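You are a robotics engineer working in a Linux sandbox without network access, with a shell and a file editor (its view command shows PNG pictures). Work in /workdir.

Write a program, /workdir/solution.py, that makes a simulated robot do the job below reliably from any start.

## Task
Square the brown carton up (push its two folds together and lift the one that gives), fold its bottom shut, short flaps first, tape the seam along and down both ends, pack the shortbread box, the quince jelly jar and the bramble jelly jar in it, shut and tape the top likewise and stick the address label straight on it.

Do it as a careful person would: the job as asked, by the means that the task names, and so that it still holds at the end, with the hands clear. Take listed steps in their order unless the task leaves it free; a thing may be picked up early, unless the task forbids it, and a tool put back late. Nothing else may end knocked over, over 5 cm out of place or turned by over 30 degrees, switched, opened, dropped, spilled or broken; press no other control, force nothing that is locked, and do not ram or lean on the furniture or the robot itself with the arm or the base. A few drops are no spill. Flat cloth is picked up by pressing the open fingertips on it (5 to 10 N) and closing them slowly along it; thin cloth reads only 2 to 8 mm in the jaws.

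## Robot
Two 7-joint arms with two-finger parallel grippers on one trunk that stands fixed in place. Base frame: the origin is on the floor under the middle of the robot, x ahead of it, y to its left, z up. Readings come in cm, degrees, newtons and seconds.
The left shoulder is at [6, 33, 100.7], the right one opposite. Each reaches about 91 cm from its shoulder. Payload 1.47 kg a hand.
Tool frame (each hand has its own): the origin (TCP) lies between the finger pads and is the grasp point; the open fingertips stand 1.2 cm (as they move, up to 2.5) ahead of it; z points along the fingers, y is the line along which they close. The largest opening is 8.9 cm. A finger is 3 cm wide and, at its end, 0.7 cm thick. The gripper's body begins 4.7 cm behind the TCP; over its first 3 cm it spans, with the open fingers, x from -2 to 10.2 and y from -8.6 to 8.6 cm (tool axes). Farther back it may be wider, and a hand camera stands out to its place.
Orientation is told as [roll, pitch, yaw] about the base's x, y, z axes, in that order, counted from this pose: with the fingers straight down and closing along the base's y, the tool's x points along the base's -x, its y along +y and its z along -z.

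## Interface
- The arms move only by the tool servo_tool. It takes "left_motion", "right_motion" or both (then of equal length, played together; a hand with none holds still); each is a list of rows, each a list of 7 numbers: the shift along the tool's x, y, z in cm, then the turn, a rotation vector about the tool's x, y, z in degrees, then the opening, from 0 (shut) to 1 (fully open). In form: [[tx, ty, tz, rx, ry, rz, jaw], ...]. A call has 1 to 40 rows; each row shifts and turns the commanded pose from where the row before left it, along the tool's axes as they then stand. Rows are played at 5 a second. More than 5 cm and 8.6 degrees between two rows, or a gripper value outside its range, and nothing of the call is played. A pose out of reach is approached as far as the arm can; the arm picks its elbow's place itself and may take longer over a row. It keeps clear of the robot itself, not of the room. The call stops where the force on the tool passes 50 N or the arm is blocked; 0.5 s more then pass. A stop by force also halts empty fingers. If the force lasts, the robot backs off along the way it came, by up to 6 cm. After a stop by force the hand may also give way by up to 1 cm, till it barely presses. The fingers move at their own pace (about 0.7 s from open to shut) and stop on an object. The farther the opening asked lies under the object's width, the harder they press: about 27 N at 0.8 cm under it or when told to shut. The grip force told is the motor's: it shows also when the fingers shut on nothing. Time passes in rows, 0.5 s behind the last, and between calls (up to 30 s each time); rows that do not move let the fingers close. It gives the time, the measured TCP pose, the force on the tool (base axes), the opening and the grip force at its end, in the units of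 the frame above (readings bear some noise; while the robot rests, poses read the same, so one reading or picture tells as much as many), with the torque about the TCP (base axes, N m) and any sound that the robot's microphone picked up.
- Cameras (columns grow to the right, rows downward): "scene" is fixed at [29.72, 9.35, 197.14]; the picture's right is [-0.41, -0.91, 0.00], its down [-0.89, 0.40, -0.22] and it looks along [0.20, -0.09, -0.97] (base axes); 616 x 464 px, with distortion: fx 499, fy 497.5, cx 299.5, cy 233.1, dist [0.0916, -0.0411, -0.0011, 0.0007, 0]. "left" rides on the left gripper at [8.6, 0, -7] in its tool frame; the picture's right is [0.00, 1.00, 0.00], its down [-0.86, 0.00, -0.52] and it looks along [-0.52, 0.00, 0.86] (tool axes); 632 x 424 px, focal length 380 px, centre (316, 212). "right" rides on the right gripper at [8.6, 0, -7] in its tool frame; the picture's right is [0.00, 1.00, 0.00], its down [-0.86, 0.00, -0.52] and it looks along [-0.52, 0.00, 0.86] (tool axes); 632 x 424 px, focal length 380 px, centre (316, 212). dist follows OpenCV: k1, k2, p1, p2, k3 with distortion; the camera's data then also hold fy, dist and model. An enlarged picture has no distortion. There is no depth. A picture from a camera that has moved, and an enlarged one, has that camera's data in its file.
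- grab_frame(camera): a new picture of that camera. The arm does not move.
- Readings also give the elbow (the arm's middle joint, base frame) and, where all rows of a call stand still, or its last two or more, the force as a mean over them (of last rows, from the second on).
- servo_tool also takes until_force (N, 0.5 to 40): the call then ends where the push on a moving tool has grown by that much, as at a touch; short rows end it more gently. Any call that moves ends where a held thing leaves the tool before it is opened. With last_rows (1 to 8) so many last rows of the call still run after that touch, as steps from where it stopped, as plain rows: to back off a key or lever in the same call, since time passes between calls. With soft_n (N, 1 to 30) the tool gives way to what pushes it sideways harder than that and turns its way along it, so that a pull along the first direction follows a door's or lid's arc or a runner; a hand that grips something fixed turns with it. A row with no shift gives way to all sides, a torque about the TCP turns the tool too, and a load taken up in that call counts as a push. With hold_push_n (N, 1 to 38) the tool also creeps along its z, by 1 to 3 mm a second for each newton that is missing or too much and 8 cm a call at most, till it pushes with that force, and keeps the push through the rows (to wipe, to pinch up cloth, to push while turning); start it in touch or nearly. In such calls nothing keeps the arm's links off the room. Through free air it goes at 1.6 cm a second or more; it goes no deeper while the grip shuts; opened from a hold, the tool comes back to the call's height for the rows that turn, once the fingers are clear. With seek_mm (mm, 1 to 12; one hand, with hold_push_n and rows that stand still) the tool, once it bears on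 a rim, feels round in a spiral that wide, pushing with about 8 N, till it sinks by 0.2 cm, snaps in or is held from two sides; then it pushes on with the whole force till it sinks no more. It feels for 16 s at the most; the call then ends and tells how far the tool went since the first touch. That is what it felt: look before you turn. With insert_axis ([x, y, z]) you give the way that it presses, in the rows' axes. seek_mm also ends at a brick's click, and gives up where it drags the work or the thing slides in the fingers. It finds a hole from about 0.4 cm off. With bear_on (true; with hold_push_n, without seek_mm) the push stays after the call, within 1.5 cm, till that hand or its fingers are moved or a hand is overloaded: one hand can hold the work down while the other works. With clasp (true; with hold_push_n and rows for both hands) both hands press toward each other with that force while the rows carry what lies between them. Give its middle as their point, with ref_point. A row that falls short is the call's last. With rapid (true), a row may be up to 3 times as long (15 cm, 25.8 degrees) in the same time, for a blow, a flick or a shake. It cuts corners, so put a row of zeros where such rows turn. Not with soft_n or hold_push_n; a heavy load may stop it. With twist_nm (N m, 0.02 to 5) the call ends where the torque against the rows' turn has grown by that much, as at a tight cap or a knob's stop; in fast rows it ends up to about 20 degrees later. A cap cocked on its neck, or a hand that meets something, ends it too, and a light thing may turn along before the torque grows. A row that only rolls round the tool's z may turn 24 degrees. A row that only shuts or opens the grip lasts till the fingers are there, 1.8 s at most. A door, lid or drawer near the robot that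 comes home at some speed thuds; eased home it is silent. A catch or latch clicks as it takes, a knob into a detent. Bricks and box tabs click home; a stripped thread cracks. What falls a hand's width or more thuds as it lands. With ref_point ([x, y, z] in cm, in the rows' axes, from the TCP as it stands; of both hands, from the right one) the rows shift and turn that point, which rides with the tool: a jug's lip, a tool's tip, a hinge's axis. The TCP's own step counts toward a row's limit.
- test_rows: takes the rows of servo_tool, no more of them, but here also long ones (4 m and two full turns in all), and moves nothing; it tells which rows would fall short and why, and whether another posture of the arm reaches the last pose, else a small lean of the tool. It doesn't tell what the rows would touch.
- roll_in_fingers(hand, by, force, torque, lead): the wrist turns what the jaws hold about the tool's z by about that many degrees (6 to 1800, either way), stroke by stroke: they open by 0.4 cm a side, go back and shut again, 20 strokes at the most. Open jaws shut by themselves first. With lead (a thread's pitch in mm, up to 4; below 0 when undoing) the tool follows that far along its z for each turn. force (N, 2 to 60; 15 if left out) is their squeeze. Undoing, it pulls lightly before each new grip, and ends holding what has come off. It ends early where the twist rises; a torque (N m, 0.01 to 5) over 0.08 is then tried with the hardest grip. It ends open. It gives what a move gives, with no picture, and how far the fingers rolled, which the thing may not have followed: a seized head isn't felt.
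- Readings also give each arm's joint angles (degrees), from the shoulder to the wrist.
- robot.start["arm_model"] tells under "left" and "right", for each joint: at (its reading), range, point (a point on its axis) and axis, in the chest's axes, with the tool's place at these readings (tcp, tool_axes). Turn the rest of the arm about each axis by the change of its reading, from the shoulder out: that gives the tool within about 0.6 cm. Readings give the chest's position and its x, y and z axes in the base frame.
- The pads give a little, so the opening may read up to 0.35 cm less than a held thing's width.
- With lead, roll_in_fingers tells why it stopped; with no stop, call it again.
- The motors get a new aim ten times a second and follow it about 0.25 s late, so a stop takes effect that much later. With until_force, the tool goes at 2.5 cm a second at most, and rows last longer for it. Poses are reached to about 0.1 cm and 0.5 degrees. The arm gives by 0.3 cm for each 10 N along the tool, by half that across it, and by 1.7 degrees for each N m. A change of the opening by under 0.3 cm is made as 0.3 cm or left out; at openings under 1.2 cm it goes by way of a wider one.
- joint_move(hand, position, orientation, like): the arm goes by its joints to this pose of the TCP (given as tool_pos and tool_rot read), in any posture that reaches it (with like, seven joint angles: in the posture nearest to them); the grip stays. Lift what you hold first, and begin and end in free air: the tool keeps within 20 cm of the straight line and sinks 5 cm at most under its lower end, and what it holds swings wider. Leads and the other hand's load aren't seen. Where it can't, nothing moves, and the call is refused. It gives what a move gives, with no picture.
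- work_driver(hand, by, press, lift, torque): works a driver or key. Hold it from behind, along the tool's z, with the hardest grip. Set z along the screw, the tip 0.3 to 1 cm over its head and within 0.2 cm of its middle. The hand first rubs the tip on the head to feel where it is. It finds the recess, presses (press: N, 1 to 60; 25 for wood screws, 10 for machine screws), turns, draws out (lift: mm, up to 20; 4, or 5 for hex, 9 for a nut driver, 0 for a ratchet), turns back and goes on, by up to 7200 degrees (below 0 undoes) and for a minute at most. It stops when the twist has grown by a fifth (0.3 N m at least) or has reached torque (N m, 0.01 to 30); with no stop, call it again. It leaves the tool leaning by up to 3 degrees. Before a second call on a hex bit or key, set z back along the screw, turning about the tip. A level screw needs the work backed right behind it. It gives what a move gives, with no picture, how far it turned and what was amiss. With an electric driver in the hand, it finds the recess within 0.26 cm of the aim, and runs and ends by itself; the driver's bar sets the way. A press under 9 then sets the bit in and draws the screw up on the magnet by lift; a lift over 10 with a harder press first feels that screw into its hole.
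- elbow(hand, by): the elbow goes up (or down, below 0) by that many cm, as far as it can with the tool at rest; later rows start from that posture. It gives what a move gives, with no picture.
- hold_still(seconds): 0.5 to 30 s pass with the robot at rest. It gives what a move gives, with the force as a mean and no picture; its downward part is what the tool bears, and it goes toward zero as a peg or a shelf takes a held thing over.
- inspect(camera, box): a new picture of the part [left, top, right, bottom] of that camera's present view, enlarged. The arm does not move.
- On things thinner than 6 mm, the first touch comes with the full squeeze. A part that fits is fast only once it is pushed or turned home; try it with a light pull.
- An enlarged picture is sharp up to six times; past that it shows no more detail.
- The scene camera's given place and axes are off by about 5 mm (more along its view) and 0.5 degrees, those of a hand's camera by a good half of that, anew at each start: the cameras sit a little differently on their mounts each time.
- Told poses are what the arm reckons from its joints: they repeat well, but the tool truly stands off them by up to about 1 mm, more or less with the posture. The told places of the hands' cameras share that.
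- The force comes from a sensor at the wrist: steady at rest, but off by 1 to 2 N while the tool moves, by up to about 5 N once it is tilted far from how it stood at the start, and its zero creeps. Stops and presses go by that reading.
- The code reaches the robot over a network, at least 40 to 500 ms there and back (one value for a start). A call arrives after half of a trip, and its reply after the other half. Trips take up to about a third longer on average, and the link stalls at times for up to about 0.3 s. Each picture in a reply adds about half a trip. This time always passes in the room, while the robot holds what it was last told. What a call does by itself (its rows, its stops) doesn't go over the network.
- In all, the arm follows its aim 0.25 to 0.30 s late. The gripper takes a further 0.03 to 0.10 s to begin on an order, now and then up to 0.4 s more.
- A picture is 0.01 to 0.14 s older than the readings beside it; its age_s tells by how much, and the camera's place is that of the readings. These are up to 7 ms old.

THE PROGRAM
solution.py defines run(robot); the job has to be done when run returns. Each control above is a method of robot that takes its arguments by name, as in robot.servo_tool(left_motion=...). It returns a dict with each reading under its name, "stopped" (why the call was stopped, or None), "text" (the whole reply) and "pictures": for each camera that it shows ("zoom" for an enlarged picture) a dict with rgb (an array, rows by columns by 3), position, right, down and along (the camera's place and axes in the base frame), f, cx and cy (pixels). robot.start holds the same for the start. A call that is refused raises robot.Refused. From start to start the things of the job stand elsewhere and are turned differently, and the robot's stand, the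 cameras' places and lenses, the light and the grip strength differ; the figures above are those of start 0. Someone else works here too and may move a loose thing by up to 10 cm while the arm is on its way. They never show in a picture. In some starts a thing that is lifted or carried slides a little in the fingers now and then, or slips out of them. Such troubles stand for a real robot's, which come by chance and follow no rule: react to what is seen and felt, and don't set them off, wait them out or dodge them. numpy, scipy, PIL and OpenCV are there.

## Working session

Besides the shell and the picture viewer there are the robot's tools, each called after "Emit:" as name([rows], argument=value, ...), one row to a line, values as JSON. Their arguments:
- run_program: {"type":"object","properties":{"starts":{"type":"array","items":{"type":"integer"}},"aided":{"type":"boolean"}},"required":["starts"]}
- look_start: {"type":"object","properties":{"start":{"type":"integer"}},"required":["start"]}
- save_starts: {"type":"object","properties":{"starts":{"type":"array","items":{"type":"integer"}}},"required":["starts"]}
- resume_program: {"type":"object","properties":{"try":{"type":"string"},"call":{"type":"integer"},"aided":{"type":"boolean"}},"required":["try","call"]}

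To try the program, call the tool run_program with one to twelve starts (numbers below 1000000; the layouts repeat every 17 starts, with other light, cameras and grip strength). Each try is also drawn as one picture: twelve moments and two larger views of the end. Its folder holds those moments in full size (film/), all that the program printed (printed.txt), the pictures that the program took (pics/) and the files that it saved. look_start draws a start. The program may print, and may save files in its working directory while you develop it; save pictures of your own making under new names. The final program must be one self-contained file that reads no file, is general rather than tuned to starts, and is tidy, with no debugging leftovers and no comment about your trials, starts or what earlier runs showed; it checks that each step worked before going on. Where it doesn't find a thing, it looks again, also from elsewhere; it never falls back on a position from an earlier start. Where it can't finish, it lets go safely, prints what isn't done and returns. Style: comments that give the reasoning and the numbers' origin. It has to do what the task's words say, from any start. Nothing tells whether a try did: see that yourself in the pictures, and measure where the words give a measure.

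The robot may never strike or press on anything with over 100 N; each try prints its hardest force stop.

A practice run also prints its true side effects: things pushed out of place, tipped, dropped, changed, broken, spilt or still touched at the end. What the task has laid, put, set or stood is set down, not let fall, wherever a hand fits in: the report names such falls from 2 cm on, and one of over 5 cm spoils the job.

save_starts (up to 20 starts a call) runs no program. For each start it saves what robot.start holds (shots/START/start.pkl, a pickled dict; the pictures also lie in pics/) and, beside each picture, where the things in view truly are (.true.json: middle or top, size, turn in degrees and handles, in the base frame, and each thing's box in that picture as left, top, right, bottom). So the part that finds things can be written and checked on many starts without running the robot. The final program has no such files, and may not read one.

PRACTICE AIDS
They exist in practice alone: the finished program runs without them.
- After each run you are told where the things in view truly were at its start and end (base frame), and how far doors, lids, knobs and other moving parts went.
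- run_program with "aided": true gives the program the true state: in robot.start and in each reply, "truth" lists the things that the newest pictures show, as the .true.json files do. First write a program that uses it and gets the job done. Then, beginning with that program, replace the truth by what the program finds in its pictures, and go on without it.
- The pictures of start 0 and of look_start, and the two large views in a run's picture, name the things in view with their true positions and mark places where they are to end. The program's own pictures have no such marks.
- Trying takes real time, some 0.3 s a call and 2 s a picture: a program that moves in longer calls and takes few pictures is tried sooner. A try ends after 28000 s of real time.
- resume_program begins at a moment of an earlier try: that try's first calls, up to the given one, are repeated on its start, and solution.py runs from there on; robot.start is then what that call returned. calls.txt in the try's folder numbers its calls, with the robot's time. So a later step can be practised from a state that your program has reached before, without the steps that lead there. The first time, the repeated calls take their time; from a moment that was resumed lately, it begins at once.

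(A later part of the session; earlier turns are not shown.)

```bash
cd /workdir; cat src/p3_job.py | sed -n 760,1070p
```

```text
        """
        arms = self.arms
        top = self.carton.at + UP * (foot + SHUT_END)
        ahead = -heading(self.carton.yaw)
        wall = END + ROLLER_RADIUS
        place = vec(0, 0, 0)  # the roller's aim: along the seam, above the top, and the gun's lean

        def gun_at(s, z, lean):
            barrel, side = ahead * sind(lean) - UP * cosd(lean), np.cross(UP, ahead)
            axes = frame(-side, -barrel)
            # At the first end the wrist hangs low; skewing the gun lifts it over the label's stand.
            low = self.table + 21 - (top + UP * z - axes @ roller)[2]
            if lean > 0 and low > 0:
                axes = turn(ahead, math.degrees(math.asin(low / WRIST))) @ axes
            return Pose(top + ahead * s + UP * z - axes @ roller, axes)

        def roll(*stations, step=0.7, swing=3):
            arms.go("right", *[gun_at(*station) for station in stations], step=step, swing=swing)
            place[:] = stations[-1]

        def bear(normal, force, stiffness):
            gone = arms.press("right", ahead * normal[0] + UP * normal[1], force, zero, stiffness)
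            place[:2] -= vec(*normal) * gone

        def hold(pose, force):
            arms.go("left", shifted(pose, UP * 12), shifted(pose, UP * 5))
            arms.go("left", shifted(pose, UP * 1.5), step=1)
            arms.go("left", shifted(pose, -UP * 0.3), step=0.7)
            arms.press("left", UP, force, left_zero)
            arms.shift("left", (arms.force("left") - left_zero) * vec(0.08, 0.08, 0))  # eases the sideways push
            arms.press("left", UP, force, left_zero)

        # The spread fingertips come down on both long flaps at once.
        axes = frame(-UP * cosd(40) - ahead * sind(40), ahead)
        first_hold = tips_at(top + ahead * 9 - axes[:, 0] * HALF_FINGER, axes, 0.5)
        arms.travel("left", shifted(first_hold, UP * 16))
        left_zero = arms.force("left")
        hold(first_hold, 15)
        self.picture("left")

        # A steep lean keeps the wall's push from prying the jaws open; the roll must clear the table.
        lean = 60 if foot > SHUT_END else 52
        roll((-wall - 6, 0, 35), step=3, swing=6)
        roll((-wall - 2.5, -TAPE_DOWN, lean), step=2)
        roll((-wall - 0.8, -TAPE_DOWN, lean))
        zero = arms.force("right")
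        arms.heard.clear()
        bear((-1, 0), 6.5, 12)
        roll((place[0], -2.4, lean))
        bear((-1, 0), 6.5, 12)
        here = arms.measured("right")
        error = (here.at + here.axes @ roller - top) @ ahead + wall
        roll((place[0], -0.8, lean))
        if "rip" not in arms.heard:
            raise Setback("the tape did not take")
        roll((error - 11.5, 0.1, lean), (error - 11.1, 0.65, lean - 5), (error - 10.5, 0.9, lean - 12), (error - 10, 1, 0), step=0.4)
        for s in (-10, -4, 2):
            if s > -10:
                roll((s, place[1], -9), step=1)  # at this lean the push passes through the grip
            bear((0, 1), 9, 20)

        # The tape now holds the flaps. The left hand makes way, and comes back over the gun.
        here = arms.aim["left"]
        aside = Pose(vec(52, top[1] + 50, self.table + 38), rpy(0, 20, 180))
        arms.go("left", shifted(here, UP * 4), shifted(here, UP * 8 + ahead * 4), aside)
        bear((0, 1), 9, 20)
        roll((9, place[1], -9), step=1)
        roll((9, place[1] + 0.25, -40), (9, place[1] + 0.1, -70))
        axes = frame(-UP * cosd(18) - ahead * sind(18), -ahead)
        second_hold = tips_at(top + axes[:, 0] * HALF_FINGER, axes, 1)  # wide, where the walls bear the push
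        crossing = Pose(vec(58, top[1] + 20, self.table + 46), axes, 1)
        arms.go("left", crossing, shifted(second_hold, UP * 14))
        left_zero = arms.force("left")
        hold(second_hold, 18)
        bear((0, 1), 5.5, 8)
        roll((error + 10.2, place[1], -70))
        # The roller goes round the last edge with some room, or it catches on the flaps' ends.
        roll((error + 11.3, 1.1, -72), (error + 12.4, 0.5, -80), (error + 12.6, -1.6, -80), step=0.5)
        for z in (-1.6, -3.0, -TAPE_DOWN):
            if z < -1.6:
                roll((place[0], z, -80))
            bear((1, 0), 6, 12)
        # Raising the handle brings the blade against the carton.
        end, before = place[0], len(arms.heard)
        for lean in (-55, -45, -40, -35):
            roll((end + 0.3, -TAPE_DOWN, lean))
            if "snap" in arms.heard[before:]:
                break
        roll((end + 3.5, -TAPE_DOWN, -45), (end + 3.5, -TAPE_DOWN, -78), step=1.5, swing=6)
        arms.go("left", shifted(arms.aim["left"], UP * 15), crossing, aside)
        roll((end + 3.5, 4, -55), (end - 4, 10, -10), step=3, swing=6)

    def tape_holds(self, foot):
        """Whether tape covers the whole seam, on both flaps, and runs 3 cm down both ends."""
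        along, across = carton_axes(self.carton.yaw)
        top = self.carton.at + UP * (foot + SHUT_END)
        ends = {"left": -along, "right": along}
        views = self.look(**{hand: camera_at(top + out * 25 - across * 12 + UP * 25, top + out * 4 - across * 2)
                             for hand, out in ends.items()})

        def taped(view, places, offsets):
            """Tape is more orange than card by 0.7 to 1.1; glare may halve that."""
            orange = view.red - view.blue
            strip, card = (view.sample(orange, view.project(np.array([[p + across * x for x in xs] for p in places])))
                           for xs in (offsets, (-5.3, 5.3)))
            return strip - card.min(1, keepdims=True) > 0.35

        seam = [top + along * s for s in np.linspace(-9.5, 9.5, 20)]
        covered = np.any([taped(view, seam, (-0.8, 0.8)) for view in views], 0).mean()
        down = [taped(view, [top + out * END - UP * z for z in (1, 2, 3)], (-1, 0, 1)).any(1).all()
                for view, out in zip(views, ends.values())]
        return covered > 0.9 and all(down)

    def gun_is_home(self):
        if not self.gun_home:
            return True
        self.find_gun()
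        self.arms.ready("right")
        return flat_distance(self.gun.at, self.gun_home.at) < 3 and abs(wrap(self.gun.yaw - self.gun_home.yaw)) < 12

    def tape(self, foot):
        """The seam is set square to the right arm, which then reaches both its ends alike."""
        y = self.work_y(27.5)
        stances = standing(foot, 86, 50, 50), standing(foot, 90, 90, 90, 3)

        def get_ready():
            self.bring(stances, y, bearing(vec(WORK_X, y) - SHOULDER["right"][:2]) - 90)
            return self.pick_gun()

        def action():
            self.run_tape(foot, self.attempt(get_ready, tries=6))
            self.return_gun()

        def done():
            self.achieve(self.gun_is_home, lambda: (self.pick_gun(), self.return_gun()))
            self.bring(stances, self.work_y(31), CROSSWISE)
            return self.tape_holds(foot)
        self.achieve(done, action)

    # ------------------------------------------------------------ the label

    def take_label(self):
        """Pinches the label's free end, on the near side of its stand, and lifts it off."""
        arms, at = self.arms, self.label.at
        views = self.look(right=camera_at(vec(min(at[0] - 8, 58), at[1], self.table + 34), at + UP * 4))
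        self.label = self.search(LABEL, "label", "right", views)
        outward = bearing(self.label.at - SHOULDER["right"])
        yaw = outward + wrap(self.label.yaw - outward, 180)
        middle = self.label.at + UP * (self.label.form[0] + 0.2)

        def at_stand(back, up, jaw=0.25):
            return pinch(middle - heading(yaw) * back + UP * up, yaw, 20, jaw)

        def put_back():
            arms.go("right", at_stand(0, 18), at_stand(0, 6), swing=6)
            arms.go("right", at_stand(0, 0.3), step=0.7, touch=5)
            self.let_go_label(at_stand(3, 0.4), at_stand(8, 6))
        arms.travel("right", at_stand(6, 15), (outward - 10, 30, 0, 110, 0, -20, 90))
        arms.go("right", at_stand(6, 3), at_stand(6, 3))
        arms.approach(right=[at_stand(2.5, 0.4), at_stand(0, 0)], step=1)
        arms.grip("right", 0)
        arms.carrying, self.put_back = "right", put_back
        arms.go("right", at_stand(0, 6), at_stand(0, 18), step=1.5)

    def let_go_label(self, *way_out):
        """The jaws open only a little, or the lower finger would lift the label off again."""
        self.arms.carrying = None
        self.arms.grip("right", 0.15)
        self.arms.go("right", *[pose._replace(jaw=0.15) for pose in way_out], step=0.7)

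    def label_place(self):
        """The middle of the near top flap, and the yaw along it toward the left."""
        return self.carton.at + UP * 2 * SHUT_END - carton_axes(self.carton.yaw)[1] * WIDTH / 4, self.carton.yaw + 180

    def label_view(self):
        """The left hand's pose for a look from over the label's place, out of the right hand's way."""
        middle, yaw = self.label_place()
        return camera_at(middle + heading(yaw) * 6 + UP * 31, middle + X * 2, -heading(yaw))

    def lay_label(self):
        """Lays the label on the near top flap, after a look at how it hangs in the fingers."""
        arms = self.arms
        middle, yaw = self.label_place()
        arms.go("right", pinch(vec(56, (middle[1] + self.label.at[1]) / 2, self.table + 26), 50, 25))
        arms.travel("left", self.label_view())
        for _ in range(3):
            hover, hover_yaw = middle + UP * 8, yaw
            arms.go("right", pinch(hover + UP * 3, yaw, 25), pinch(hover, yaw, 25), swing=6)
            view = self.picture("left")
            carton = find([view], SEALED, self.table, self.carton.at, self.carton.yaw, 14, 40)
            if carton.match < GOOD_MATCH:
                raise Setback("the carton is no longer where it was")
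            self.carton = carton
            middle, yaw = self.label_place()
            if flat_distance(middle, hover) < 2:
                break
        held = find([view], label_at(hover[2] - self.table - PINCHED * sind(35), 35, 0.5), self.table, hover, hover_yaw, 6, 30)
        if held.match < GOOD_MATCH:
            arms.carrying = None
            raise Setback("the label is not in the fingers")
        skew = wrap(held.yaw - hover_yaw)
        middle = middle - heading(yaw + 90) * ((held.at - hover) @ heading(hover_yaw + 90) - PINCHED * sind(skew))

        def on_top(ahead, up, tilt):
            return pinch(middle + heading(yaw) * ahead + UP * up, yaw - skew, tilt)
        way_out = on_top(-3, 2.6, 35), on_top(-8, 5, 35), on_top(-12, 11, 35)
        self.put_back = lambda: self.let_go_label(*way_out)
        # The hanging end touches first and sticks; the hand then sinks on an arc round it.
        arms.go("right", on_top(1.3, 7, 25), on_top(1.3, 5.4, 25), step=1)
        arms.go("right", on_top(1.2, 4.4, 25), on_top(0.7, 3.1, 25), on_top(0.2, 1.6, 35), step=0.5)
        self.dab(middle, yaw, [(4, 0)])
        self.let_go_label(*way_out)
        arms.go("right", on_top(-18, 16, 35))
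        self.dab(middle, yaw, [(s, side) for s in (4.2, 2.1, 0, -2.1, -4.2) for side in (-1.2, 1.2)])
        arms.shift("left", UP * 14)

    def dab(self, middle, yaw, spots):
        """Presses the left fingertips on these spots of the label; a wipe would drag the carton along."""
        arms, along, across = self.arms, heading(yaw), heading(yaw - 90)
        for s, side in spots:
            down = tips_at(middle + along * s + across * side, frame(-UP * cosd(25) - along * sind(25), across), 0)
            if arms.aim["left"].at[2] > down.at[2] + 10:
                arms.go("left", shifted(down, along * 4 + UP * 14), shifted(down, UP * 6))
            arms.go("left", shifted(arms.aim["left"], UP * 2), shifted(down, UP * 1.5), step=1.5)
            zero = arms.force("left")
            arms.go("left", down, step=0.7)
            arms.press("left", UP, 8, zero)

    def label_sticks(self):
        """Whether the label is on the carton. Once there it cannot be taken off, so it has to be straight."""
        self.see_carton(SEALED)
        view, = self.look(left=self.label_view())
        middle, yaw = self.label_place()
        found = find([view] + self.views, label_at(2 * SHUT_END), self.table, middle, yaw, 12)
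        if found.match > GOOD_MATCH and abs(wrap(found.yaw - yaw, 180)) > 6:
            raise Failed("the label sticks askew")
        return found.match > GOOD_MATCH

    def stick_label(self):
        def action():
            self.bring([SEALED], self.work_y(31), CROSSWISE)
            self.take_label()
            self.lay_label()
        self.achieve(self.label_sticks, action)

    # ------------------------------------------------------------ all of it

    def prepare(self):
        self.attempt(self.survey)
        self.attempt(self.feel_table)
        self.make_room()

    def square_up(self):
        def lay_out():
            self.achieve(self.flat_is_placed, self.place_flat, tries=4)

        def first_look():
            lay_out()
            self.calibrate()

        def action():
            if self.carton.form[0] < 10:
                lay_out()
            self.square()

        def squared():
            self.see_carton(FLAT, lying(45, 20), SQUARED)
            return self.carton.form[0] > 72  # the clasp and the short flaps do the rest
        self.attempt(first_look)
        self.achieve(squared, action, tries=4)

    def fold_bottom(self):
        self.turn_over(SQUARED, standing(OPEN_END), OPEN_END, SIDE)
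        self.fold_shut(OPEN_END)

    def stand_upright(self):
        on_side = lying(90, 1, far_shut=True)
        self.turn_over(standing(OPEN_END, 90, 90, 90, 3), on_side, SIDE, OPEN_END)
        self.turn_over(on_side, standing(SHUT_END), SHUT_END, SIDE)

    def pack_all(self):
        self.stand_upright()
        for good in GOODS:
            self.achieve(lambda: self.is_packed(good), lambda: self.pack(good))
            self.goods.pop(good, None)

    def steps(self):
        return [("finding the things", self.prepare),
                ("squaring the carton", self.square_up),
                ("folding the bottom", self.fold_bottom),
                ("taping the bottom", lambda: self.tape(OPEN_END)),
                ("packing", self.pack_all),
                ("folding the top", lambda: self.fold_shut(SHUT_END)),
                ("taping the top", lambda: self.tape(SHUT_END)),
                ("sticking the label on", self.stick_label)]


def run(robot):
    job = Job(robot)
    steps = job.steps()
    for number, (_, step) in enumerate(steps):
        try:
            step()
        except (Failed, Setback) as trouble:
            job.withdraw()
            print(f"Stopped, since {trouble}. Not done: {', '.join(name for name, _ in steps[number:])}.")
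            return
    job.withdraw()
    print("The carton is packed, taped and labelled.")
```

```bash
cd /workdir; cat src/p2_move.py; cat src/p0_head.py
```

```text
# ---------------------------------------------------------------- moving

Pose = namedtuple("Pose", "at axes jaw", defaults=(None,))  # of the TCP; jaw None: as it is
STROKE = 8.88  # the jaws' full opening
HALF_FINGER = 1.5
MOST_ROWS = 40  # in one call
CAMERA_AT = vec(8.6, 0, -7)  # in the tool's frame, with the picture's right, down and depth
CAMERA_AXES = np.array([[0, 1, 0], [-0.856, 0, -0.517], [-0.517, 0, 0.856]])
READY = {"left": vec(55, 31, 106), "right": vec(55, -31, 106)}  # 10 cm above the tallest carton
EASY_JOINTS = (0, 10, 0, 100, 0, 70, 0)  # elbow up and every joint far from its ends
# From the arm's model: upper arm and forearm (65) less a margin, and the wrist's middle,
# which lies behind the TCP and beside the tool's axis.
ARM, WRIST, WRIST_OFFSET = 63.0, 24.7, 7.6


class Setback(Exception):
    """A move went otherwise than meant; the step may be tried afresh."""


class Dropped(Setback):
    """The held thing has left the fingers."""


def tips_at(point, axes, jaw):
    """The pose that has the middle between the fingertips at point.

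    The fingers swing on links of 5.5 cm, so they reach farther the more they close.
    """
    ahead = math.sqrt(5.5 ** 2 - (jaw * STROKE / 2 - 0.9) ** 2) - 2.98
    return Pose(point - axes[:, 2] * ahead, axes, jaw)


def camera_at(eye, target, up=X):
    """The pose, with open fingers, from which the hand's camera looks from eye at target."""
    along = unit(target - eye)
    right = unit(np.cross(along, up))
    axes = np.column_stack([right, np.cross(along, right), along]) @ CAMERA_AXES
    axes = Rotation.from_matrix(axes).as_matrix()
    return Pose(eye - axes @ CAMERA_AT, axes, 1)


def shifted(pose, shift, jaw=None):
    return Pose(pose.at + shift, pose.axes, pose.jaw if jaw is None else jaw)


def beyond_reach(hand, pose):
    x, y, z = pose.axes.T @ (pose.at - SHOULDER[hand])
    return max(0, math.hypot(math.hypot(x, y) - WRIST_OFFSET, z - WRIST) - ARM)


def within_reach(hand, pose):
    """The pose, drawn in toward the shoulder as far as the arm needs."""
    inward = -heading(bearing(pose.at - pose.axes[:, 2] * WRIST - SHOULDER[hand]))
    for _ in range(3):
        pose = shifted(pose, inward * beyond_reach(hand, pose))
    return pose


def leant(hand, pose):
    """The pose, with the wrist tipped toward the shoulder as far as the arm needs, and that angle."""
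    axis = np.cross(pose.at - SHOULDER[hand], UP)
    for angle in range(46):
        tipped = pose._replace(axes=turn(axis, angle) @ pose.axes)
        if not beyond_reach(hand, tipped):
            break
    return tipped, angle


class Arms:
    """Moves the hands through poses in the base frame and keeps track of where they are told to be.

    That is not where they are: the arms give like springs, and a push is made by aiming
    into the thing.
    """

    def __init__(self, robot):
        self.robot = robot
        self.last = robot.start
        self.aim = {hand: Pose(None, None, 1) for hand in HANDS}
        self.carrying = None  # the hand that holds a thing; no move changes its grip
        self.heard = []
        self.settle()

    def measured(self, hand):
        return Pose(vec(*self.last[hand + "_tool_pos"]), rpy(*self.last[hand + "_tool_rot"]), self.aim[hand].jaw)

    def force(self, hand):
        return vec(*self.last[hand + "_ft_force"])

    def width(self, hand):
        return self.last[hand + "_grip_width"]

    def settle(self, hands=HANDS):
        """Takes the measured pose for the aim, as the robot does after a stop."""
        for hand in hands:
            self.aim[hand] = self.measured(hand)

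    def note(self, reply):
        """Takes in a move's reply, and returns why it was stopped, if it was."""
        self.last = reply
        self.heard += re.findall(r"rip|snap|thud", " ".join(re.findall(r"heard: (.*)", reply["text"])))
        hand = self.carrying
        if hand and re.search(rf"\({hand} hand\): the held thing left|^(?!.*hand\)).*held thing left", reply["stopped"] or ""):
            self.carrying = None
            self.settle()
            raise Dropped(f"the {hand} hand lost what it held")
        return reply["stopped"]

    def interpolate(self, paths, step, swing):
        """One pose a row for each hand; the hands pass their n-th waypoints together."""
        trails = {hand: [self.aim[hand]] for hand in paths}
        for k in range(max(map(len, paths.values()))):
            legs = {}
            for hand, path in paths.items():
                here, there = trails[hand][-1], path[min(k, len(path) - 1)]
                legs[hand] = (here, there.at - here.at, Rotation.from_matrix(here.axes.T @ there.axes).as_rotvec(),
                              here.jaw if there.jaw is None or hand == self.carrying else there.jaw)
            count = max(1, *(math.ceil(max(np.linalg.norm(shift) / step, np.degrees(np.linalg.norm(spin)) / swing))
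                             for _, shift, spin, _ in legs.values()))
            for hand, (here, shift, spin, jaw) in legs.items():
                trails[hand] += [Pose(here.at + shift * s, here.axes @ cv2.Rodrigues(spin * s)[0], jaw)
                                 for s in np.arange(1, count + 1) / count]
        return {hand: trail[1:] for hand, trail in trails.items()}

    def rows(self, hand, trail):
        rows = []
        for here, there in zip([self.aim[hand]] + trail, trail):
            spin = Rotation.from_matrix(here.axes.T @ there.axes).as_rotvec(degrees=True)
            rows.append([float(v) for v in (*here.axes.T @ (there.at - here.at), *spin, min(1, max(0, there.jaw)))])
        return rows

    def move(self, step=4.0, swing=8.0, touch=None, **paths):
        """Plays lists of poses (left=, right=), at most step cm and swing degrees a row.

        With touch, it ends where the push has grown by that much, and returns whether it did.
        """
        trails, shortfalls = self.interpolate(paths, step, swing), 0
        while trails:
            motions = {hand + "_motion": self.rows(hand, trail[:MOST_ROWS]) for hand, trail in trails.items()}
            before = dict(self.aim)
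            stop = self.note(self.robot.servo_tool(**motions, **({"until_force": touch} if touch else {})))
            text = self.last["text"]
            row = re.search(r"(?:stopped in|as far as the arm can:) row (\d+)", text)
            done = min(int(row[1]) if row else MOST_ROWS, *map(len, trails.values()))
            self.aim.update({hand: trail[done - 1] for hand, trail in trails.items()})
            short = re.findall(r"(left|right) hand out of reach", text)
            self.settle(HANDS if stop else short)
            shortfalls += bool(short)
            if "as was asked" in text:
                return True
            if stop and "left the tool" not in text:
                raise Setback(f"the arm was stopped: {stop}")
            if "leant on" in text or shortfalls > 2:
                raise Setback("the arm met something or fell short")
            rest = {hand: trail[done:] for hand, trail in trails.items() if trail[done:]}
            if stop:
                # Card that only passed between the fingers counts as held too. Go on, and
                # give a resting hand back the push that the stop took from it.
                rest = {hand: trails[hand][done - 1:] if hand in trails else [before[hand]] for hand in HANDS}
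            trails = rest and self.interpolate(rest, step * 1.05, swing * 1.05)
        return False

    def go(self, hand, *poses, **options):
        return self.move(**{hand: poses}, **options)

    def shift(self, hand, shift, **options):
        return self.go(hand, shifted(self.aim[hand], shift), **options)

    def approach(self, **options):
        """A move through what should be free air. 10 N is twice the sensor's error on the move."""
        if self.move(touch=10, **options):
            raise Setback("something was in the way")

    def grip(self, hand, jaw):
        self.go(hand, *[self.aim[hand]._replace(jaw=jaw)] * 2)

    def press(self, hand, normal, force, zero, stiffness=15, limit=2.5):
        """Creeps against a face until it pushes back with that force; at most limit cm."""
        gone = 0
        for _ in range(14):
            missing = force - (self.force(hand) - zero) @ normal
            if abs(missing) < max(1, 0.12 * force):
                break
            creep = float(np.clip(missing / stiffness, -0.5, 0.5))
            gone += creep
            if gone > limit:
                raise Setback("what was to be pressed gave way")
            self.shift(hand, -normal * creep)
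        return gone

    def travel(self, hand, pose, like=EASY_JOINTS):
        """A long way through free air. It goes by the joints, which rows would wind up to their ends."""
        pose = within_reach(hand, pose)
        angles = Rotation.from_matrix(pose.axes @ FINGERS_DOWN).as_euler("xyz", degrees=True)
        try:
            stop = self.note(self.robot.joint_move(hand=hand, position=pose.at.tolist(), orientation=angles.tolist(),
                                                   like=[float(q) for q in like]))
        except self.robot.Refused as refusal:
            raise Setback(f"the {hand} arm finds no way: {refusal}") from None
        self.settle(HANDS if stop else [hand])
        if stop:
            raise Setback(f"the arm was stopped: {stop}")
        if pose.jaw not in (None, self.aim[hand].jaw):
            self.grip(hand, pose.jaw)

    def ready(self, hand):
        if np.linalg.norm(self.aim[hand].at - READY[hand]) > 1:
            self.travel(hand, Pose(READY[hand], rpy(0, 0, 180)))
"""Makes up the flat carton, packs it, tapes it and labels it.

Lengths are in cm, angles in degrees and forces in newtons, in the base frame.
The file has four parts: geometry, seeing, moving, and the steps of the job.
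"""
import contextlib
import math
import re
from collections import namedtuple

import cv2
import numpy as np
from scipy.spatial.transform import Rotation

# ---------------------------------------------------------------- geometry

X, Y, UP = np.eye(3)
HANDS = ("left", "right")
SHOULDER = {"left": np.array([6, 33, 100.7]), "right": np.array([6, -33, 100.7])}
FINGERS_DOWN = np.diag([-1.0, 1.0, -1.0])  # the tool's axes at roll, pitch and yaw 0

# The carton, measured on it. Its creases lie in the board's inner face.
LENGTH, WIDTH, BOARD, FLAP = 21.0, 12.0, 0.35, 6.1
LONG_WALL, SHORT_WALL = 9.1, 8.4  # the short flaps are creased one board lower at each end
OPEN_END = LONG_WALL / 2 + FLAP  # from the walls' middle to the rim of open flaps
SHUT_END = LONG_WALL / 2 + BOARD  # and to the outside of shut ones
SIDE = WIDTH / 2 + BOARD
END = LENGTH / 2 + BOARD


class Failed(Exception):
    """A step did not work and cannot be made good."""


def vec(*values):
    return np.array(values, float)


def unit(v):
    return np.asarray(v, float) / np.linalg.norm(v)


def sind(angle):
    return math.sin(math.radians(angle))


def cosd(angle):
    return math.cos(math.radians(angle))


def wrap(angle, period=360):
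    return (angle + period / 2) % period - period / 2


def heading(yaw):
    return vec(cosd(yaw), sind(yaw), 0)


def bearing(v):
    return math.degrees(math.atan2(v[1], v[0]))


def flat_distance(a, b):
    return math.hypot(a[0] - b[0], a[1] - b[1])


def turn(axis, angle):
    return cv2.Rodrigues(unit(axis) * math.radians(angle))[0]


def rpy(roll, pitch, yaw):
    return Rotation.from_euler("xyz", [roll, pitch, yaw], degrees=True).as_matrix() @ FINGERS_DOWN


def frame(z, x):
    """Axes with the given z, and x as near to the given one as can be."""
    z = unit(z)
    x = unit(x - z * np.dot(x, z))
    return np.column_stack([x, np.cross(z, x), z])
```

View /workdir/runs/078_start3/v662_left.png

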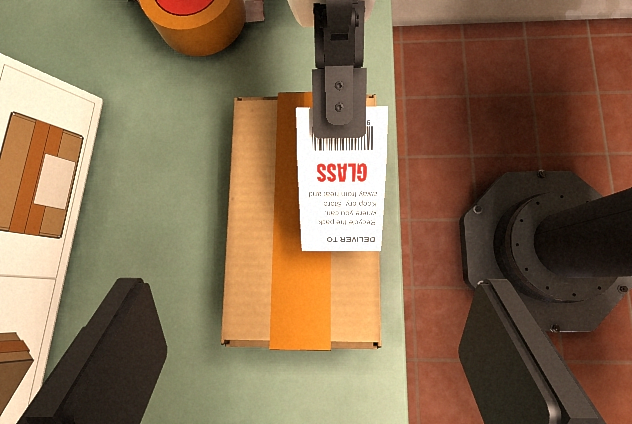

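```bash
cd /workdir; cat src/p1_see.py; cat dev/vt.py; cat tmp/t1.py | head -30
```

```text
# ---------------------------------------------------------------- seeing
#
# Only the hands' cameras are used: they are the truer ones and can go close.
# Each thing is a set of convex bodies of one colour. Its outline is first slid
# over a plan of the table, and then drawn onto the edges in the pictures.

PLAN_STEP = 0.5
PLAN_X = np.arange(35, 105, PLAN_STEP)  # all that the arms reach, and a margin
PLAN_Y = np.arange(-100, 100, PLAN_STEP)
MOUNT_ERROR = vec(*[math.radians(0.3)] * 3, 0.25, 0.25, 0.5)  # of a hand's camera, as specified


class View:
    """A picture with its pixels sorted by colour."""

    def __init__(self, picture, mount):
        self.mount = mount  # turn and shift that correct the camera's told place; shared
        self.eye = vec(*picture["position"])
        self.axes = np.array([picture[k] for k in ("right", "down", "along")], float)
        self.focal, self.centre = picture["f"], vec(picture["cx"], picture["cy"])
        self.size = picture["rgb"].shape[:2]
        # Log ratios of the channels, less those of the green table top, depend neither on
        # the light's strength nor on its cast. The limits lie midway between the colours.
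        logs = np.log(cv2.GaussianBlur(picture["rgb"].astype(np.float32), (0, 0), 0.8) + 4)
        light, red, blue = logs[..., 1], logs[..., 0] - logs[..., 1], logs[..., 2] - logs[..., 1]
        top = (abs(red + 0.12) < 0.16) & (abs(blue + 0.2) < 0.22) & (red + blue < -0.12) & (light > 3.8)
        if not top.any():
            top[:] = True
        light, red, blue = (c - np.median(c[top]) for c in (light, red, blue))
        self.light, self.red, self.blue = light, red, blue
        table = (red > -0.25) & (red - blue < 0.33) & (red + blue < 0.14) & (blue < 0.16) & (light > -1.2)
        dark = (light < -0.9) & (abs(red) < 0.6) & ~table
        white = (light > 0.3) & (red + blue > 0.08) & (red < 0.4)
        self.masks = {
            "table": table,
            "ground": table | ((red > 0.4) & (red < 0.95) & (blue > -0.36 * red) & (light > -1.5)),  # or the floor
            "dark": dark,
            "card": (red > 0.15) & (red < 0.9) & (blue < -0.42 * red) & (red - blue > 0.33),
            "red": ((red + 2.5 * blue > 0.9) & (red > 0.5) & (light + red > -0.7)
                    | (red > 0.38) & (blue > 0.08) & (light > -0.2)),  # or pink with glare
            "blue": (blue - red > 0.35) & (blue > 0.2) & (red < 0),
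            "green": (red < -0.25) & (blue < 0),
            "white": white,
        }
        for name in ("red", "blue", "white"):  # print and glare count as part of a thing
            mask = cv2.medianBlur(self.masks[name].astype(np.uint8), 3)
            for rim in cv2.findContours(mask, cv2.RETR_EXTERNAL, cv2.CHAIN_APPROX_SIMPLE)[0]:
                hull = cv2.convexHull(rim)
                whole = cv2.contourArea(rim) > 0.8 * cv2.contourArea(hull)
                cv2.drawContours(mask, [hull if whole else rim], -1, 1, cv2.FILLED)
            self.masks[name] = mask > 0
        # The box is green round white panels, which join its parts where glare has split them.
        green = cv2.medianBlur(self.masks["green"].astype(np.uint8), 3)
        _, patches = cv2.connectedComponents(cv2.dilate(green | self.masks["white"], np.ones((5, 5), np.uint8)))
        for patch in np.unique(patches[green > 0]):
            cv2.fillConvexPoly(green, cv2.convexHull(cv2.findNonZero(green * (patches == patch))), 1)
        self.masks["green"] = green > 0

    def against(self, colour):
        """Where a thing of that colour surely is not.

        Card bears tape and print and has dark edges; glare may whiten any colour.
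        """
        if colour == "card":
            return self.masks["ground"]
        return ~self.masks[colour] & ((self.light < 0.3) | (colour == "white"))

    def project(self, points, mount=None):
        mount = self.mount if mount is None else mount
        local = (points - self.eye) @ self.axes.T
        local = local + np.cross(mount[:3], local) + mount[3:]
        return self.centre - 0.5 + self.focal * local[..., :2] / np.maximum(local[..., 2:], 1)

    def sample(self, image, pixels):
        """The image at these pixels; zero outside the picture."""
        return cv2.remap(image.astype(np.float32), pixels.astype(np.float32), None, cv2.INTER_LINEAR)

    def plan(self, image, height):
        """The image laid onto the plan's grid at that height."""
        grid = np.dstack(np.broadcast_arrays(PLAN_X[:, None], PLAN_Y[None], height))
        return self.sample(image, self.project(grid))


def slab(corner, *edges):
    return np.array([corner + i * edges[0] + j * edges[1] + k * edges[2]
                     for i in (0, 1) for j in (0, 1) for k in (0, 1)])


def block(middle, size):
    return slab(vec(*middle) - vec(*size) / 2, *np.diag(size))


def drum(middle, radius, low, high):
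    return np.array([vec(*middle, z) + heading(a) * radius for a in range(0, 360, 15) for z in (low, high)])


def carton_bodies(skew, first, second):
    """The twelve panels: x along the carton, z toward the first end, origin between the walls.

    skew is the angle between the walls; first and second are how far the flaps of the two
    ends are folded in, in the order front (-y), +x, back, -x.
    """
    across = heading(skew) * WIDTH
    start = -X * LENGTH / 2 - Y * WIDTH / 2
    corners = [start, start + X * LENGTH, start + X * LENGTH + across, start + across]
    bodies = []
    for i in range(4):
        a, b = corners[i], corners[(i + 1) % 4]
        along = unit(b - a)
        out = vec(along[1], -along[0], 0)
        height = SHORT_WALL if i % 2 else LONG_WALL
        lap, inset = 0.15, 0.22  # a wall runs on past its crease; a flap stops short of it
        bodies.append(slab(a - along * lap - UP * height / 2, b - a + 2 * lap * along, UP * height, out * BOARD))
        for end, angle in ((UP, first[i]), (-UP, second[i])):
            bodies.append(slab(a + along * inset + end * height / 2, b - a - 2 * inset * along,
                               (end * cosd(angle) - out * sind(angle)) * FLAP,
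                               (out * cosd(angle) + end * sind(angle)) * BOARD))
    return bodies


# bodies(*form) gives the bodies over the origin on the table. form holds the expected values
# of what may bend, slack their spread. level is the height at which the plan is searched,
# period the turn after which the thing looks the same (0 if round).
Shape = namedtuple("Shape", "colour bodies level period form slack", defaults=((), ()))
Found = namedtuple("Found", "at yaw form match")


def lying(skew, slack, far_shut=False):
    """The carton on a long wall, its origin under that wall's middle; form: skew, flaps."""
    def bodies(skew, *flaps):
        onto_side = np.array([[1, 0, 0], [0, 0, -1], [0, 1, 0]])
        return [b @ onto_side.T + UP * SIDE for b in carton_bodies(skew, flaps[:4], flaps[4:])]
    flaps = [0] * 4 + [90 * far_shut] * 4
    return Shape("card", bodies, 0.5 + 6 * sind(skew), 360 if far_shut or skew < 80 else 180,
                 (skew, *flaps), (slack, *[0.1 + slack / 4] * 8))


def standing(foot, short=0, far=0, near=0, slack=6):
    """The carton on an end, foot under the walls' middle; form: skew, upper flaps, lower flaps."""
    def bodies(skew, *flaps):
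        return [b - X * WIDTH / 2 * cosd(skew) + UP * foot for b in carton_bodies(skew, flaps[:4], flaps[4:])]
    lower, give = (90, 0.1) if foot == SHUT_END else (0, 2)
    return Shape("card", bodies, foot, 180, (90, near, short, far, short, *[lower] * 4),
                 (1.5, *[slack] * 4, *[give] * 4))


def label_at(height, droop=0, slack=0.1):
    """The label with its middle at that height and its +x end hanging down; form: height, droop."""
    def bodies(height, droop):
        return [block((0, 0, 0), (10, 5.6, 0.02)) @ turn(Y, droop).T + UP * height]
    return Shape("white", bodies, height, 360 if droop else 180, (height, droop), (slack, 10 * slack))


# The other things, measured on them. The gun's origin is under the middle of its handle.
FLAT, SQUARED, SEALED = lying(2, 0.5), lying(85, 5), standing(SHUT_END, 90, 90, 90, 3)
GUN = Shape("red", lambda: [block((0.6, 0, 2.9), (12.8, 1.9, 2.6)), drum((12.95, 2.78), 3.58, 5.35, 5.45)], 5, 360)
LABEL = label_at(7.5)  # on its stand
SHORTBREAD = Shape("green", lambda: [block((0, 0, 2.25), (11, 5, 4.5))], 3, 180)
QUINCE, BRAMBLE = (Shape(c, lambda: [drum((0, 0), 2.25, 5.0, 6.0)], 5.5, 0) for c in ("red", "blue"))


def placed(shape, table, x, y, yaw, *form):
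    spin = turn(UP, yaw).T
    return [b @ spin + vec(x, y, table) for b in shape.bodies(*form)]


def silhouette(size, outlines):
    mask = np.zeros(size, np.uint8)
    for points in outlines:
        cv2.fillConvexPoly(mask, cv2.convexHull(np.round(points * 16).astype(np.int32)), 1, shift=4)
    return mask


def search_plan(views, shape, table, guess, yaws, radius):
    """The x, y and yaw at which the thing's colour best fills its outline and ends at it."""
    level = table + shape.level
    evidence = []
    for view in views:
        mine = view.masks[shape.colour]
        hidden = view.masks["dark"] & ~mine & (shape.colour != "white")  # behind a finger
        evidence.append(view.plan(np.where(mine, 1, -1) * ~hidden, level))
    witnesses = sum(view.plan(np.ones(view.size), level) for view in views)
    allowed = np.hypot(PLAN_X[:, None] - guess[0], PLAN_Y[None] - guess[1]) < radius
    half = 60  # cells; the flat carton reaches 25 cm from its origin
    best = (-np.inf,)
    for yaw in yaws:
        bodies = placed(shape, table, *guess[:2], yaw, *shape.form)
        score = 0
        for view, seen in zip(views, evidence):
            cast = [view.eye + (b - view.eye) * (level - view.eye[2]) / (b[:, 2:] - view.eye[2]) for b in bodies]
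            inner = silhouette((2 * half + 1,) * 2, [(c[:, 1::-1] - guess[1::-1]) / PLAN_STEP + half for c in cast])
            ring = cv2.dilate(inner, np.ones((5, 5), np.uint8)) - inner
            pattern = (inner / inner.sum() - ring / ring.sum()).astype(np.float32)
            score = score + cv2.filter2D(seen, -1, pattern, borderType=cv2.BORDER_CONSTANT)
        score /= np.maximum(1, cv2.filter2D(witnesses, -1, abs(pattern) / 2))  # the mean over the views
        i, j = np.unravel_index(np.argmax(np.where(allowed, score, -np.inf)), allowed.shape)
        best = max(best, (score[i, j], PLAN_X[i], PLAN_Y[j], yaw))
    return vec(*best[1:])


def edge_matches(view, shape, bodies, span):
    """Points on the outline (as weights on the bodies' corners), their outward normals, and how
    many pixels out from each the picture's edge lies (nan where there is none within span)."""
    outlines = [view.project(b) for b in bodies]
    corners = np.vstack(outlines)
    weights, normals, first = [], [], 0
    for points in outlines:
        hull = cv2.convexHull(points.astype(np.float32), returnPoints=False).ravel() + first
        for i, j in zip(hull, np.roll(hull, -1)):
            step = corners[j] - corners[i]
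            count = int(np.clip(np.linalg.norm(step) / 4 + 0.5, 0, 100))
            for share in (np.arange(count) + 0.5) / max(count, 1):
                row = np.zeros(len(corners))
                row[[i, j]] = 1 - share, share
                weights.append(row)
                normals.append(unit(step) @ [[0, -1], [1, 0]])
        first += len(points)
    weights, normals = np.reshape(weights, (-1, len(corners))), np.reshape(normals, (-1, 2))
    if len(weights):
        beyond = (weights @ corners)[:, None] + normals[:, None] * vec(2, 4)[:, None]
        free = view.sample(1 - silhouette(view.size, outlines), beyond).min(1) > 0.6
        weights, normals = weights[free], normals[free]
    if not len(weights):
        return weights, normals, np.zeros(0)
    steps = np.arange(-span - 3, span + 4.0)
    lines = (weights @ corners)[:, None] + normals[:, None] * steps[:, None]
    mine = view.sample(view.masks[shape.colour], lines)
    rest = view.sample(view.against(shape.colour), lines)
    edge = ((rest[:, 3:-3] < 0.5) & (rest[:, 4:-2] >= 0.5) & (rest[:, 6:] >= 0.5)
            & (np.maximum(mine[:, :-6], mine[:, 2:-4]) > 0.5))
    where = steps[3:-3] + (0.5 - rest[:, 3:-3]) / np.maximum(rest[:, 4:-2] - rest[:, 3:-3], 1e-3)
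    where = np.where(edge, where, np.inf)
    offsets = where[np.arange(len(where)), np.argmin(abs(where), 1)]
    return weights, normals, np.where(np.isfinite(offsets), offsets, np.nan)


def agreement(views, shape, bodies):
    """Near 1 if the colour fills the outline and ends there, to 0.3 cm; parts out of view count against it."""
    right = wrong = in_view = 0
    for view in views:
        outlines = [view.project(b) for b in bodies]
        corners = np.vstack(outlines)
        in_view += np.mean(np.all((corners > 0) & (corners < view.size[::-1]), 1))
        inside = silhouette(view.size, outlines)
        cm = view.focal / np.linalg.norm(bodies[0].mean(0) - view.eye)
        depth, gap = (cv2.distanceTransform(m, cv2.DIST_L2, 3) / cm for m in (inside, 1 - inside))
        mine = view.masks[shape.colour]
        hidden = view.masks["dark"] & ~mine
        right += np.sum(mine & (depth > 0))
        wrong += (np.sum(view.against(shape.colour) & ~hidden & (depth > 0.3)) + np.sum(mine & (gap > 0.3) & (gap < 2))
                  + 0.1 * np.sum(hidden & (depth > 0.3)))
    return min(1, in_view) * right / max(1, right + 5 * wrong)


def fit(views, shape, table, pose, mounts=()):
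    """Draws the outline onto the pictures' edges by robust least squares, from pose on.

    The given camera mounts are fitted along with it and corrected in place.
    """
    own = 3 + len(shape.form)
    values = np.concatenate([pose, shape.form, *mounts])
    prior = np.concatenate([pose, shape.form, np.zeros(6 * len(mounts))])
    spread = np.concatenate([[5, 5, 20], shape.slack, *[MOUNT_ERROR] * len(mounts)])

    def projected(values):
        corners = np.vstack(placed(shape, table, *values[:own]))
        trial = {id(m): values[own + 6 * k:own + 6 * k + 6] for k, m in enumerate(mounts)}
        return [view.project(corners, trial.get(id(view.mount))) for view in views]

    for span in (18, 14, 10, 7, 5, 4, 3, 3):
        bodies = placed(shape, table, *values[:own])
        matches = [edge_matches(view, shape, bodies, span) for view in views]
        offsets = np.concatenate([m[2] for m in matches])
        seen = np.isfinite(offsets)
        if seen.sum() < 12:
            return Found(vec(*values[:2], table), values[2], values[3:own], 0.0)

        def outward(values):
            return np.concatenate([np.sum(w @ p * n, 1) for (w, n, _), p in zip(matches, projected(values))])[seen]

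        base = outward(values)
        slope = np.array([outward(values + d) - base for d in np.diag(spread * 1e-3)]).T * 1e3
        step = np.zeros(len(values))
        for _ in range(4):
            # Neighbours on one edge share their error, so each counts as good to 2 pixels only.
            trust = 1 / (1 + ((offsets[seen] - slope @ step) / (span / 3)) ** 2) / 2 ** 2
            step = np.linalg.solve(slope.T * trust @ slope + np.eye(len(step)),
                                   slope.T * trust @ offsets[seen] + (prior - values) / spread)
        values = values + step * spread
        for k, mount in enumerate(mounts):
            mount[:] = values[own + 6 * k:own + 6 * k + 6]
    match = agreement(views, shape, placed(shape, table, *values[:own]))
    return Found(vec(*values[:2], table), values[2], values[3:own], match)


def find(views, shape, table, guess, yaw=0, radius=200, yaw_range=180):
    """Looks for the thing within radius of guess and yaw_range of yaw."""
    reach = min(yaw_range, shape.period / 2)
    x, y, yaw = search_plan(views, shape, table, guess, yaw + np.arange(-reach, reach + 1, 10), radius)
    yaws = yaw + np.arange(-6, 7, 3) if shape.period else [0]
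    return fit(views, shape, table, search_plan(views, shape, table, vec(x, y), yaws, 5))

import sys, json, time, numpy as np
from PIL import Image
exec(open('/workdir/src/p0_head.py').read()); exec(open('/workdir/src/p1_see.py').read())
def load(f, mount=np.zeros(6)):
    d=json.load(open(f+'.json')); d['rgb']=np.array(Image.open(f+'.png').convert('RGB')); v=View(d,mount); v.rgb=d['rgb']; return v
def draw(v, shape, f, table=74):
    im=v.rgb.copy()
    bodies=placed(shape,table,*f.at[:2],f.yaw,*f.form)
    w,n,o=edge_matches(v,shape,bodies,3); p=w@v.project(np.vstack(bodies))
    for q,k in zip(p,o): cv2.circle(im,(int(round(q[0])),int(round(q[1]))),1,(0,255,255) if abs(k)<2 else (255,0,255),-1)
    v.rgb=im; return im
def classes(v):
    im=np.full((*v.size,3),128,np.uint8)
    for k,c in dict(ground=(90,60,120),table=(0,90,0),dark=(0,0,0),card=(200,150,80),red=(255,0,0),blue=(0,0,255),green=(0,255,0),white=(255,255,255)).items(): im[v.masks[k]]=c
    return im
def sheet(ims, cols=2, scale=1):
    ims=[cv2.resize(i,None,fx=scale,fy=scale,interpolation=cv2.INTER_AREA) for i in ims]
    while len(ims)%cols: ims.append(ims[0]*0)
    Image.fromarray(np.vstack([np.hstack(ims[i:i+cols]) for i in range(0,len(ims),cols)])).save('/workdir/tmp/m.png')
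exec(open('/workdir/dev/vt.py').read())
import re,glob,pickle,base64,zlib
def mounts(run):
    d=pickle.loads(zlib.decompress(base64.b85decode(eval(open(run+'/state2.txt').read())[0]))); return d['mounts'],d['table']
for run in sorted(glob.glob('/workdir/runs/068_start*')):
    L=open(run+'/log.txt').read().split('\n'); m,table=mounts(run)
    i=max(k for k,l in enumerate(L) if 'fold_long_flaps' in l)
    pics=[re.search(r'PIC (\S+)',l)[1] for l in L[i:] if 'PIC' in l][:2]
    tr=[l for l in L[i:] if 'TRUE' in l][0]
    vs=[load(f'{run}/{p}',m[p.split('_')[1]]) for p in pics]
    c=eval(re.search(r'\[.*?\]',tr)[0]); print(run[-7:],tr[8:])
    for sh in (standing(OPEN_END,50,slack=10),standing(OPEN_END,86,50,0),standing(OPEN_END,86,0,50),standing(OPEN_END,86,50,50)):
        f=find(vs,sh,table,vec(c[0]+6,c[1],table),-90,30,80); print('   ',f.at[:2].round(1),f.form[:5].round(0),round(f.match,3))
```

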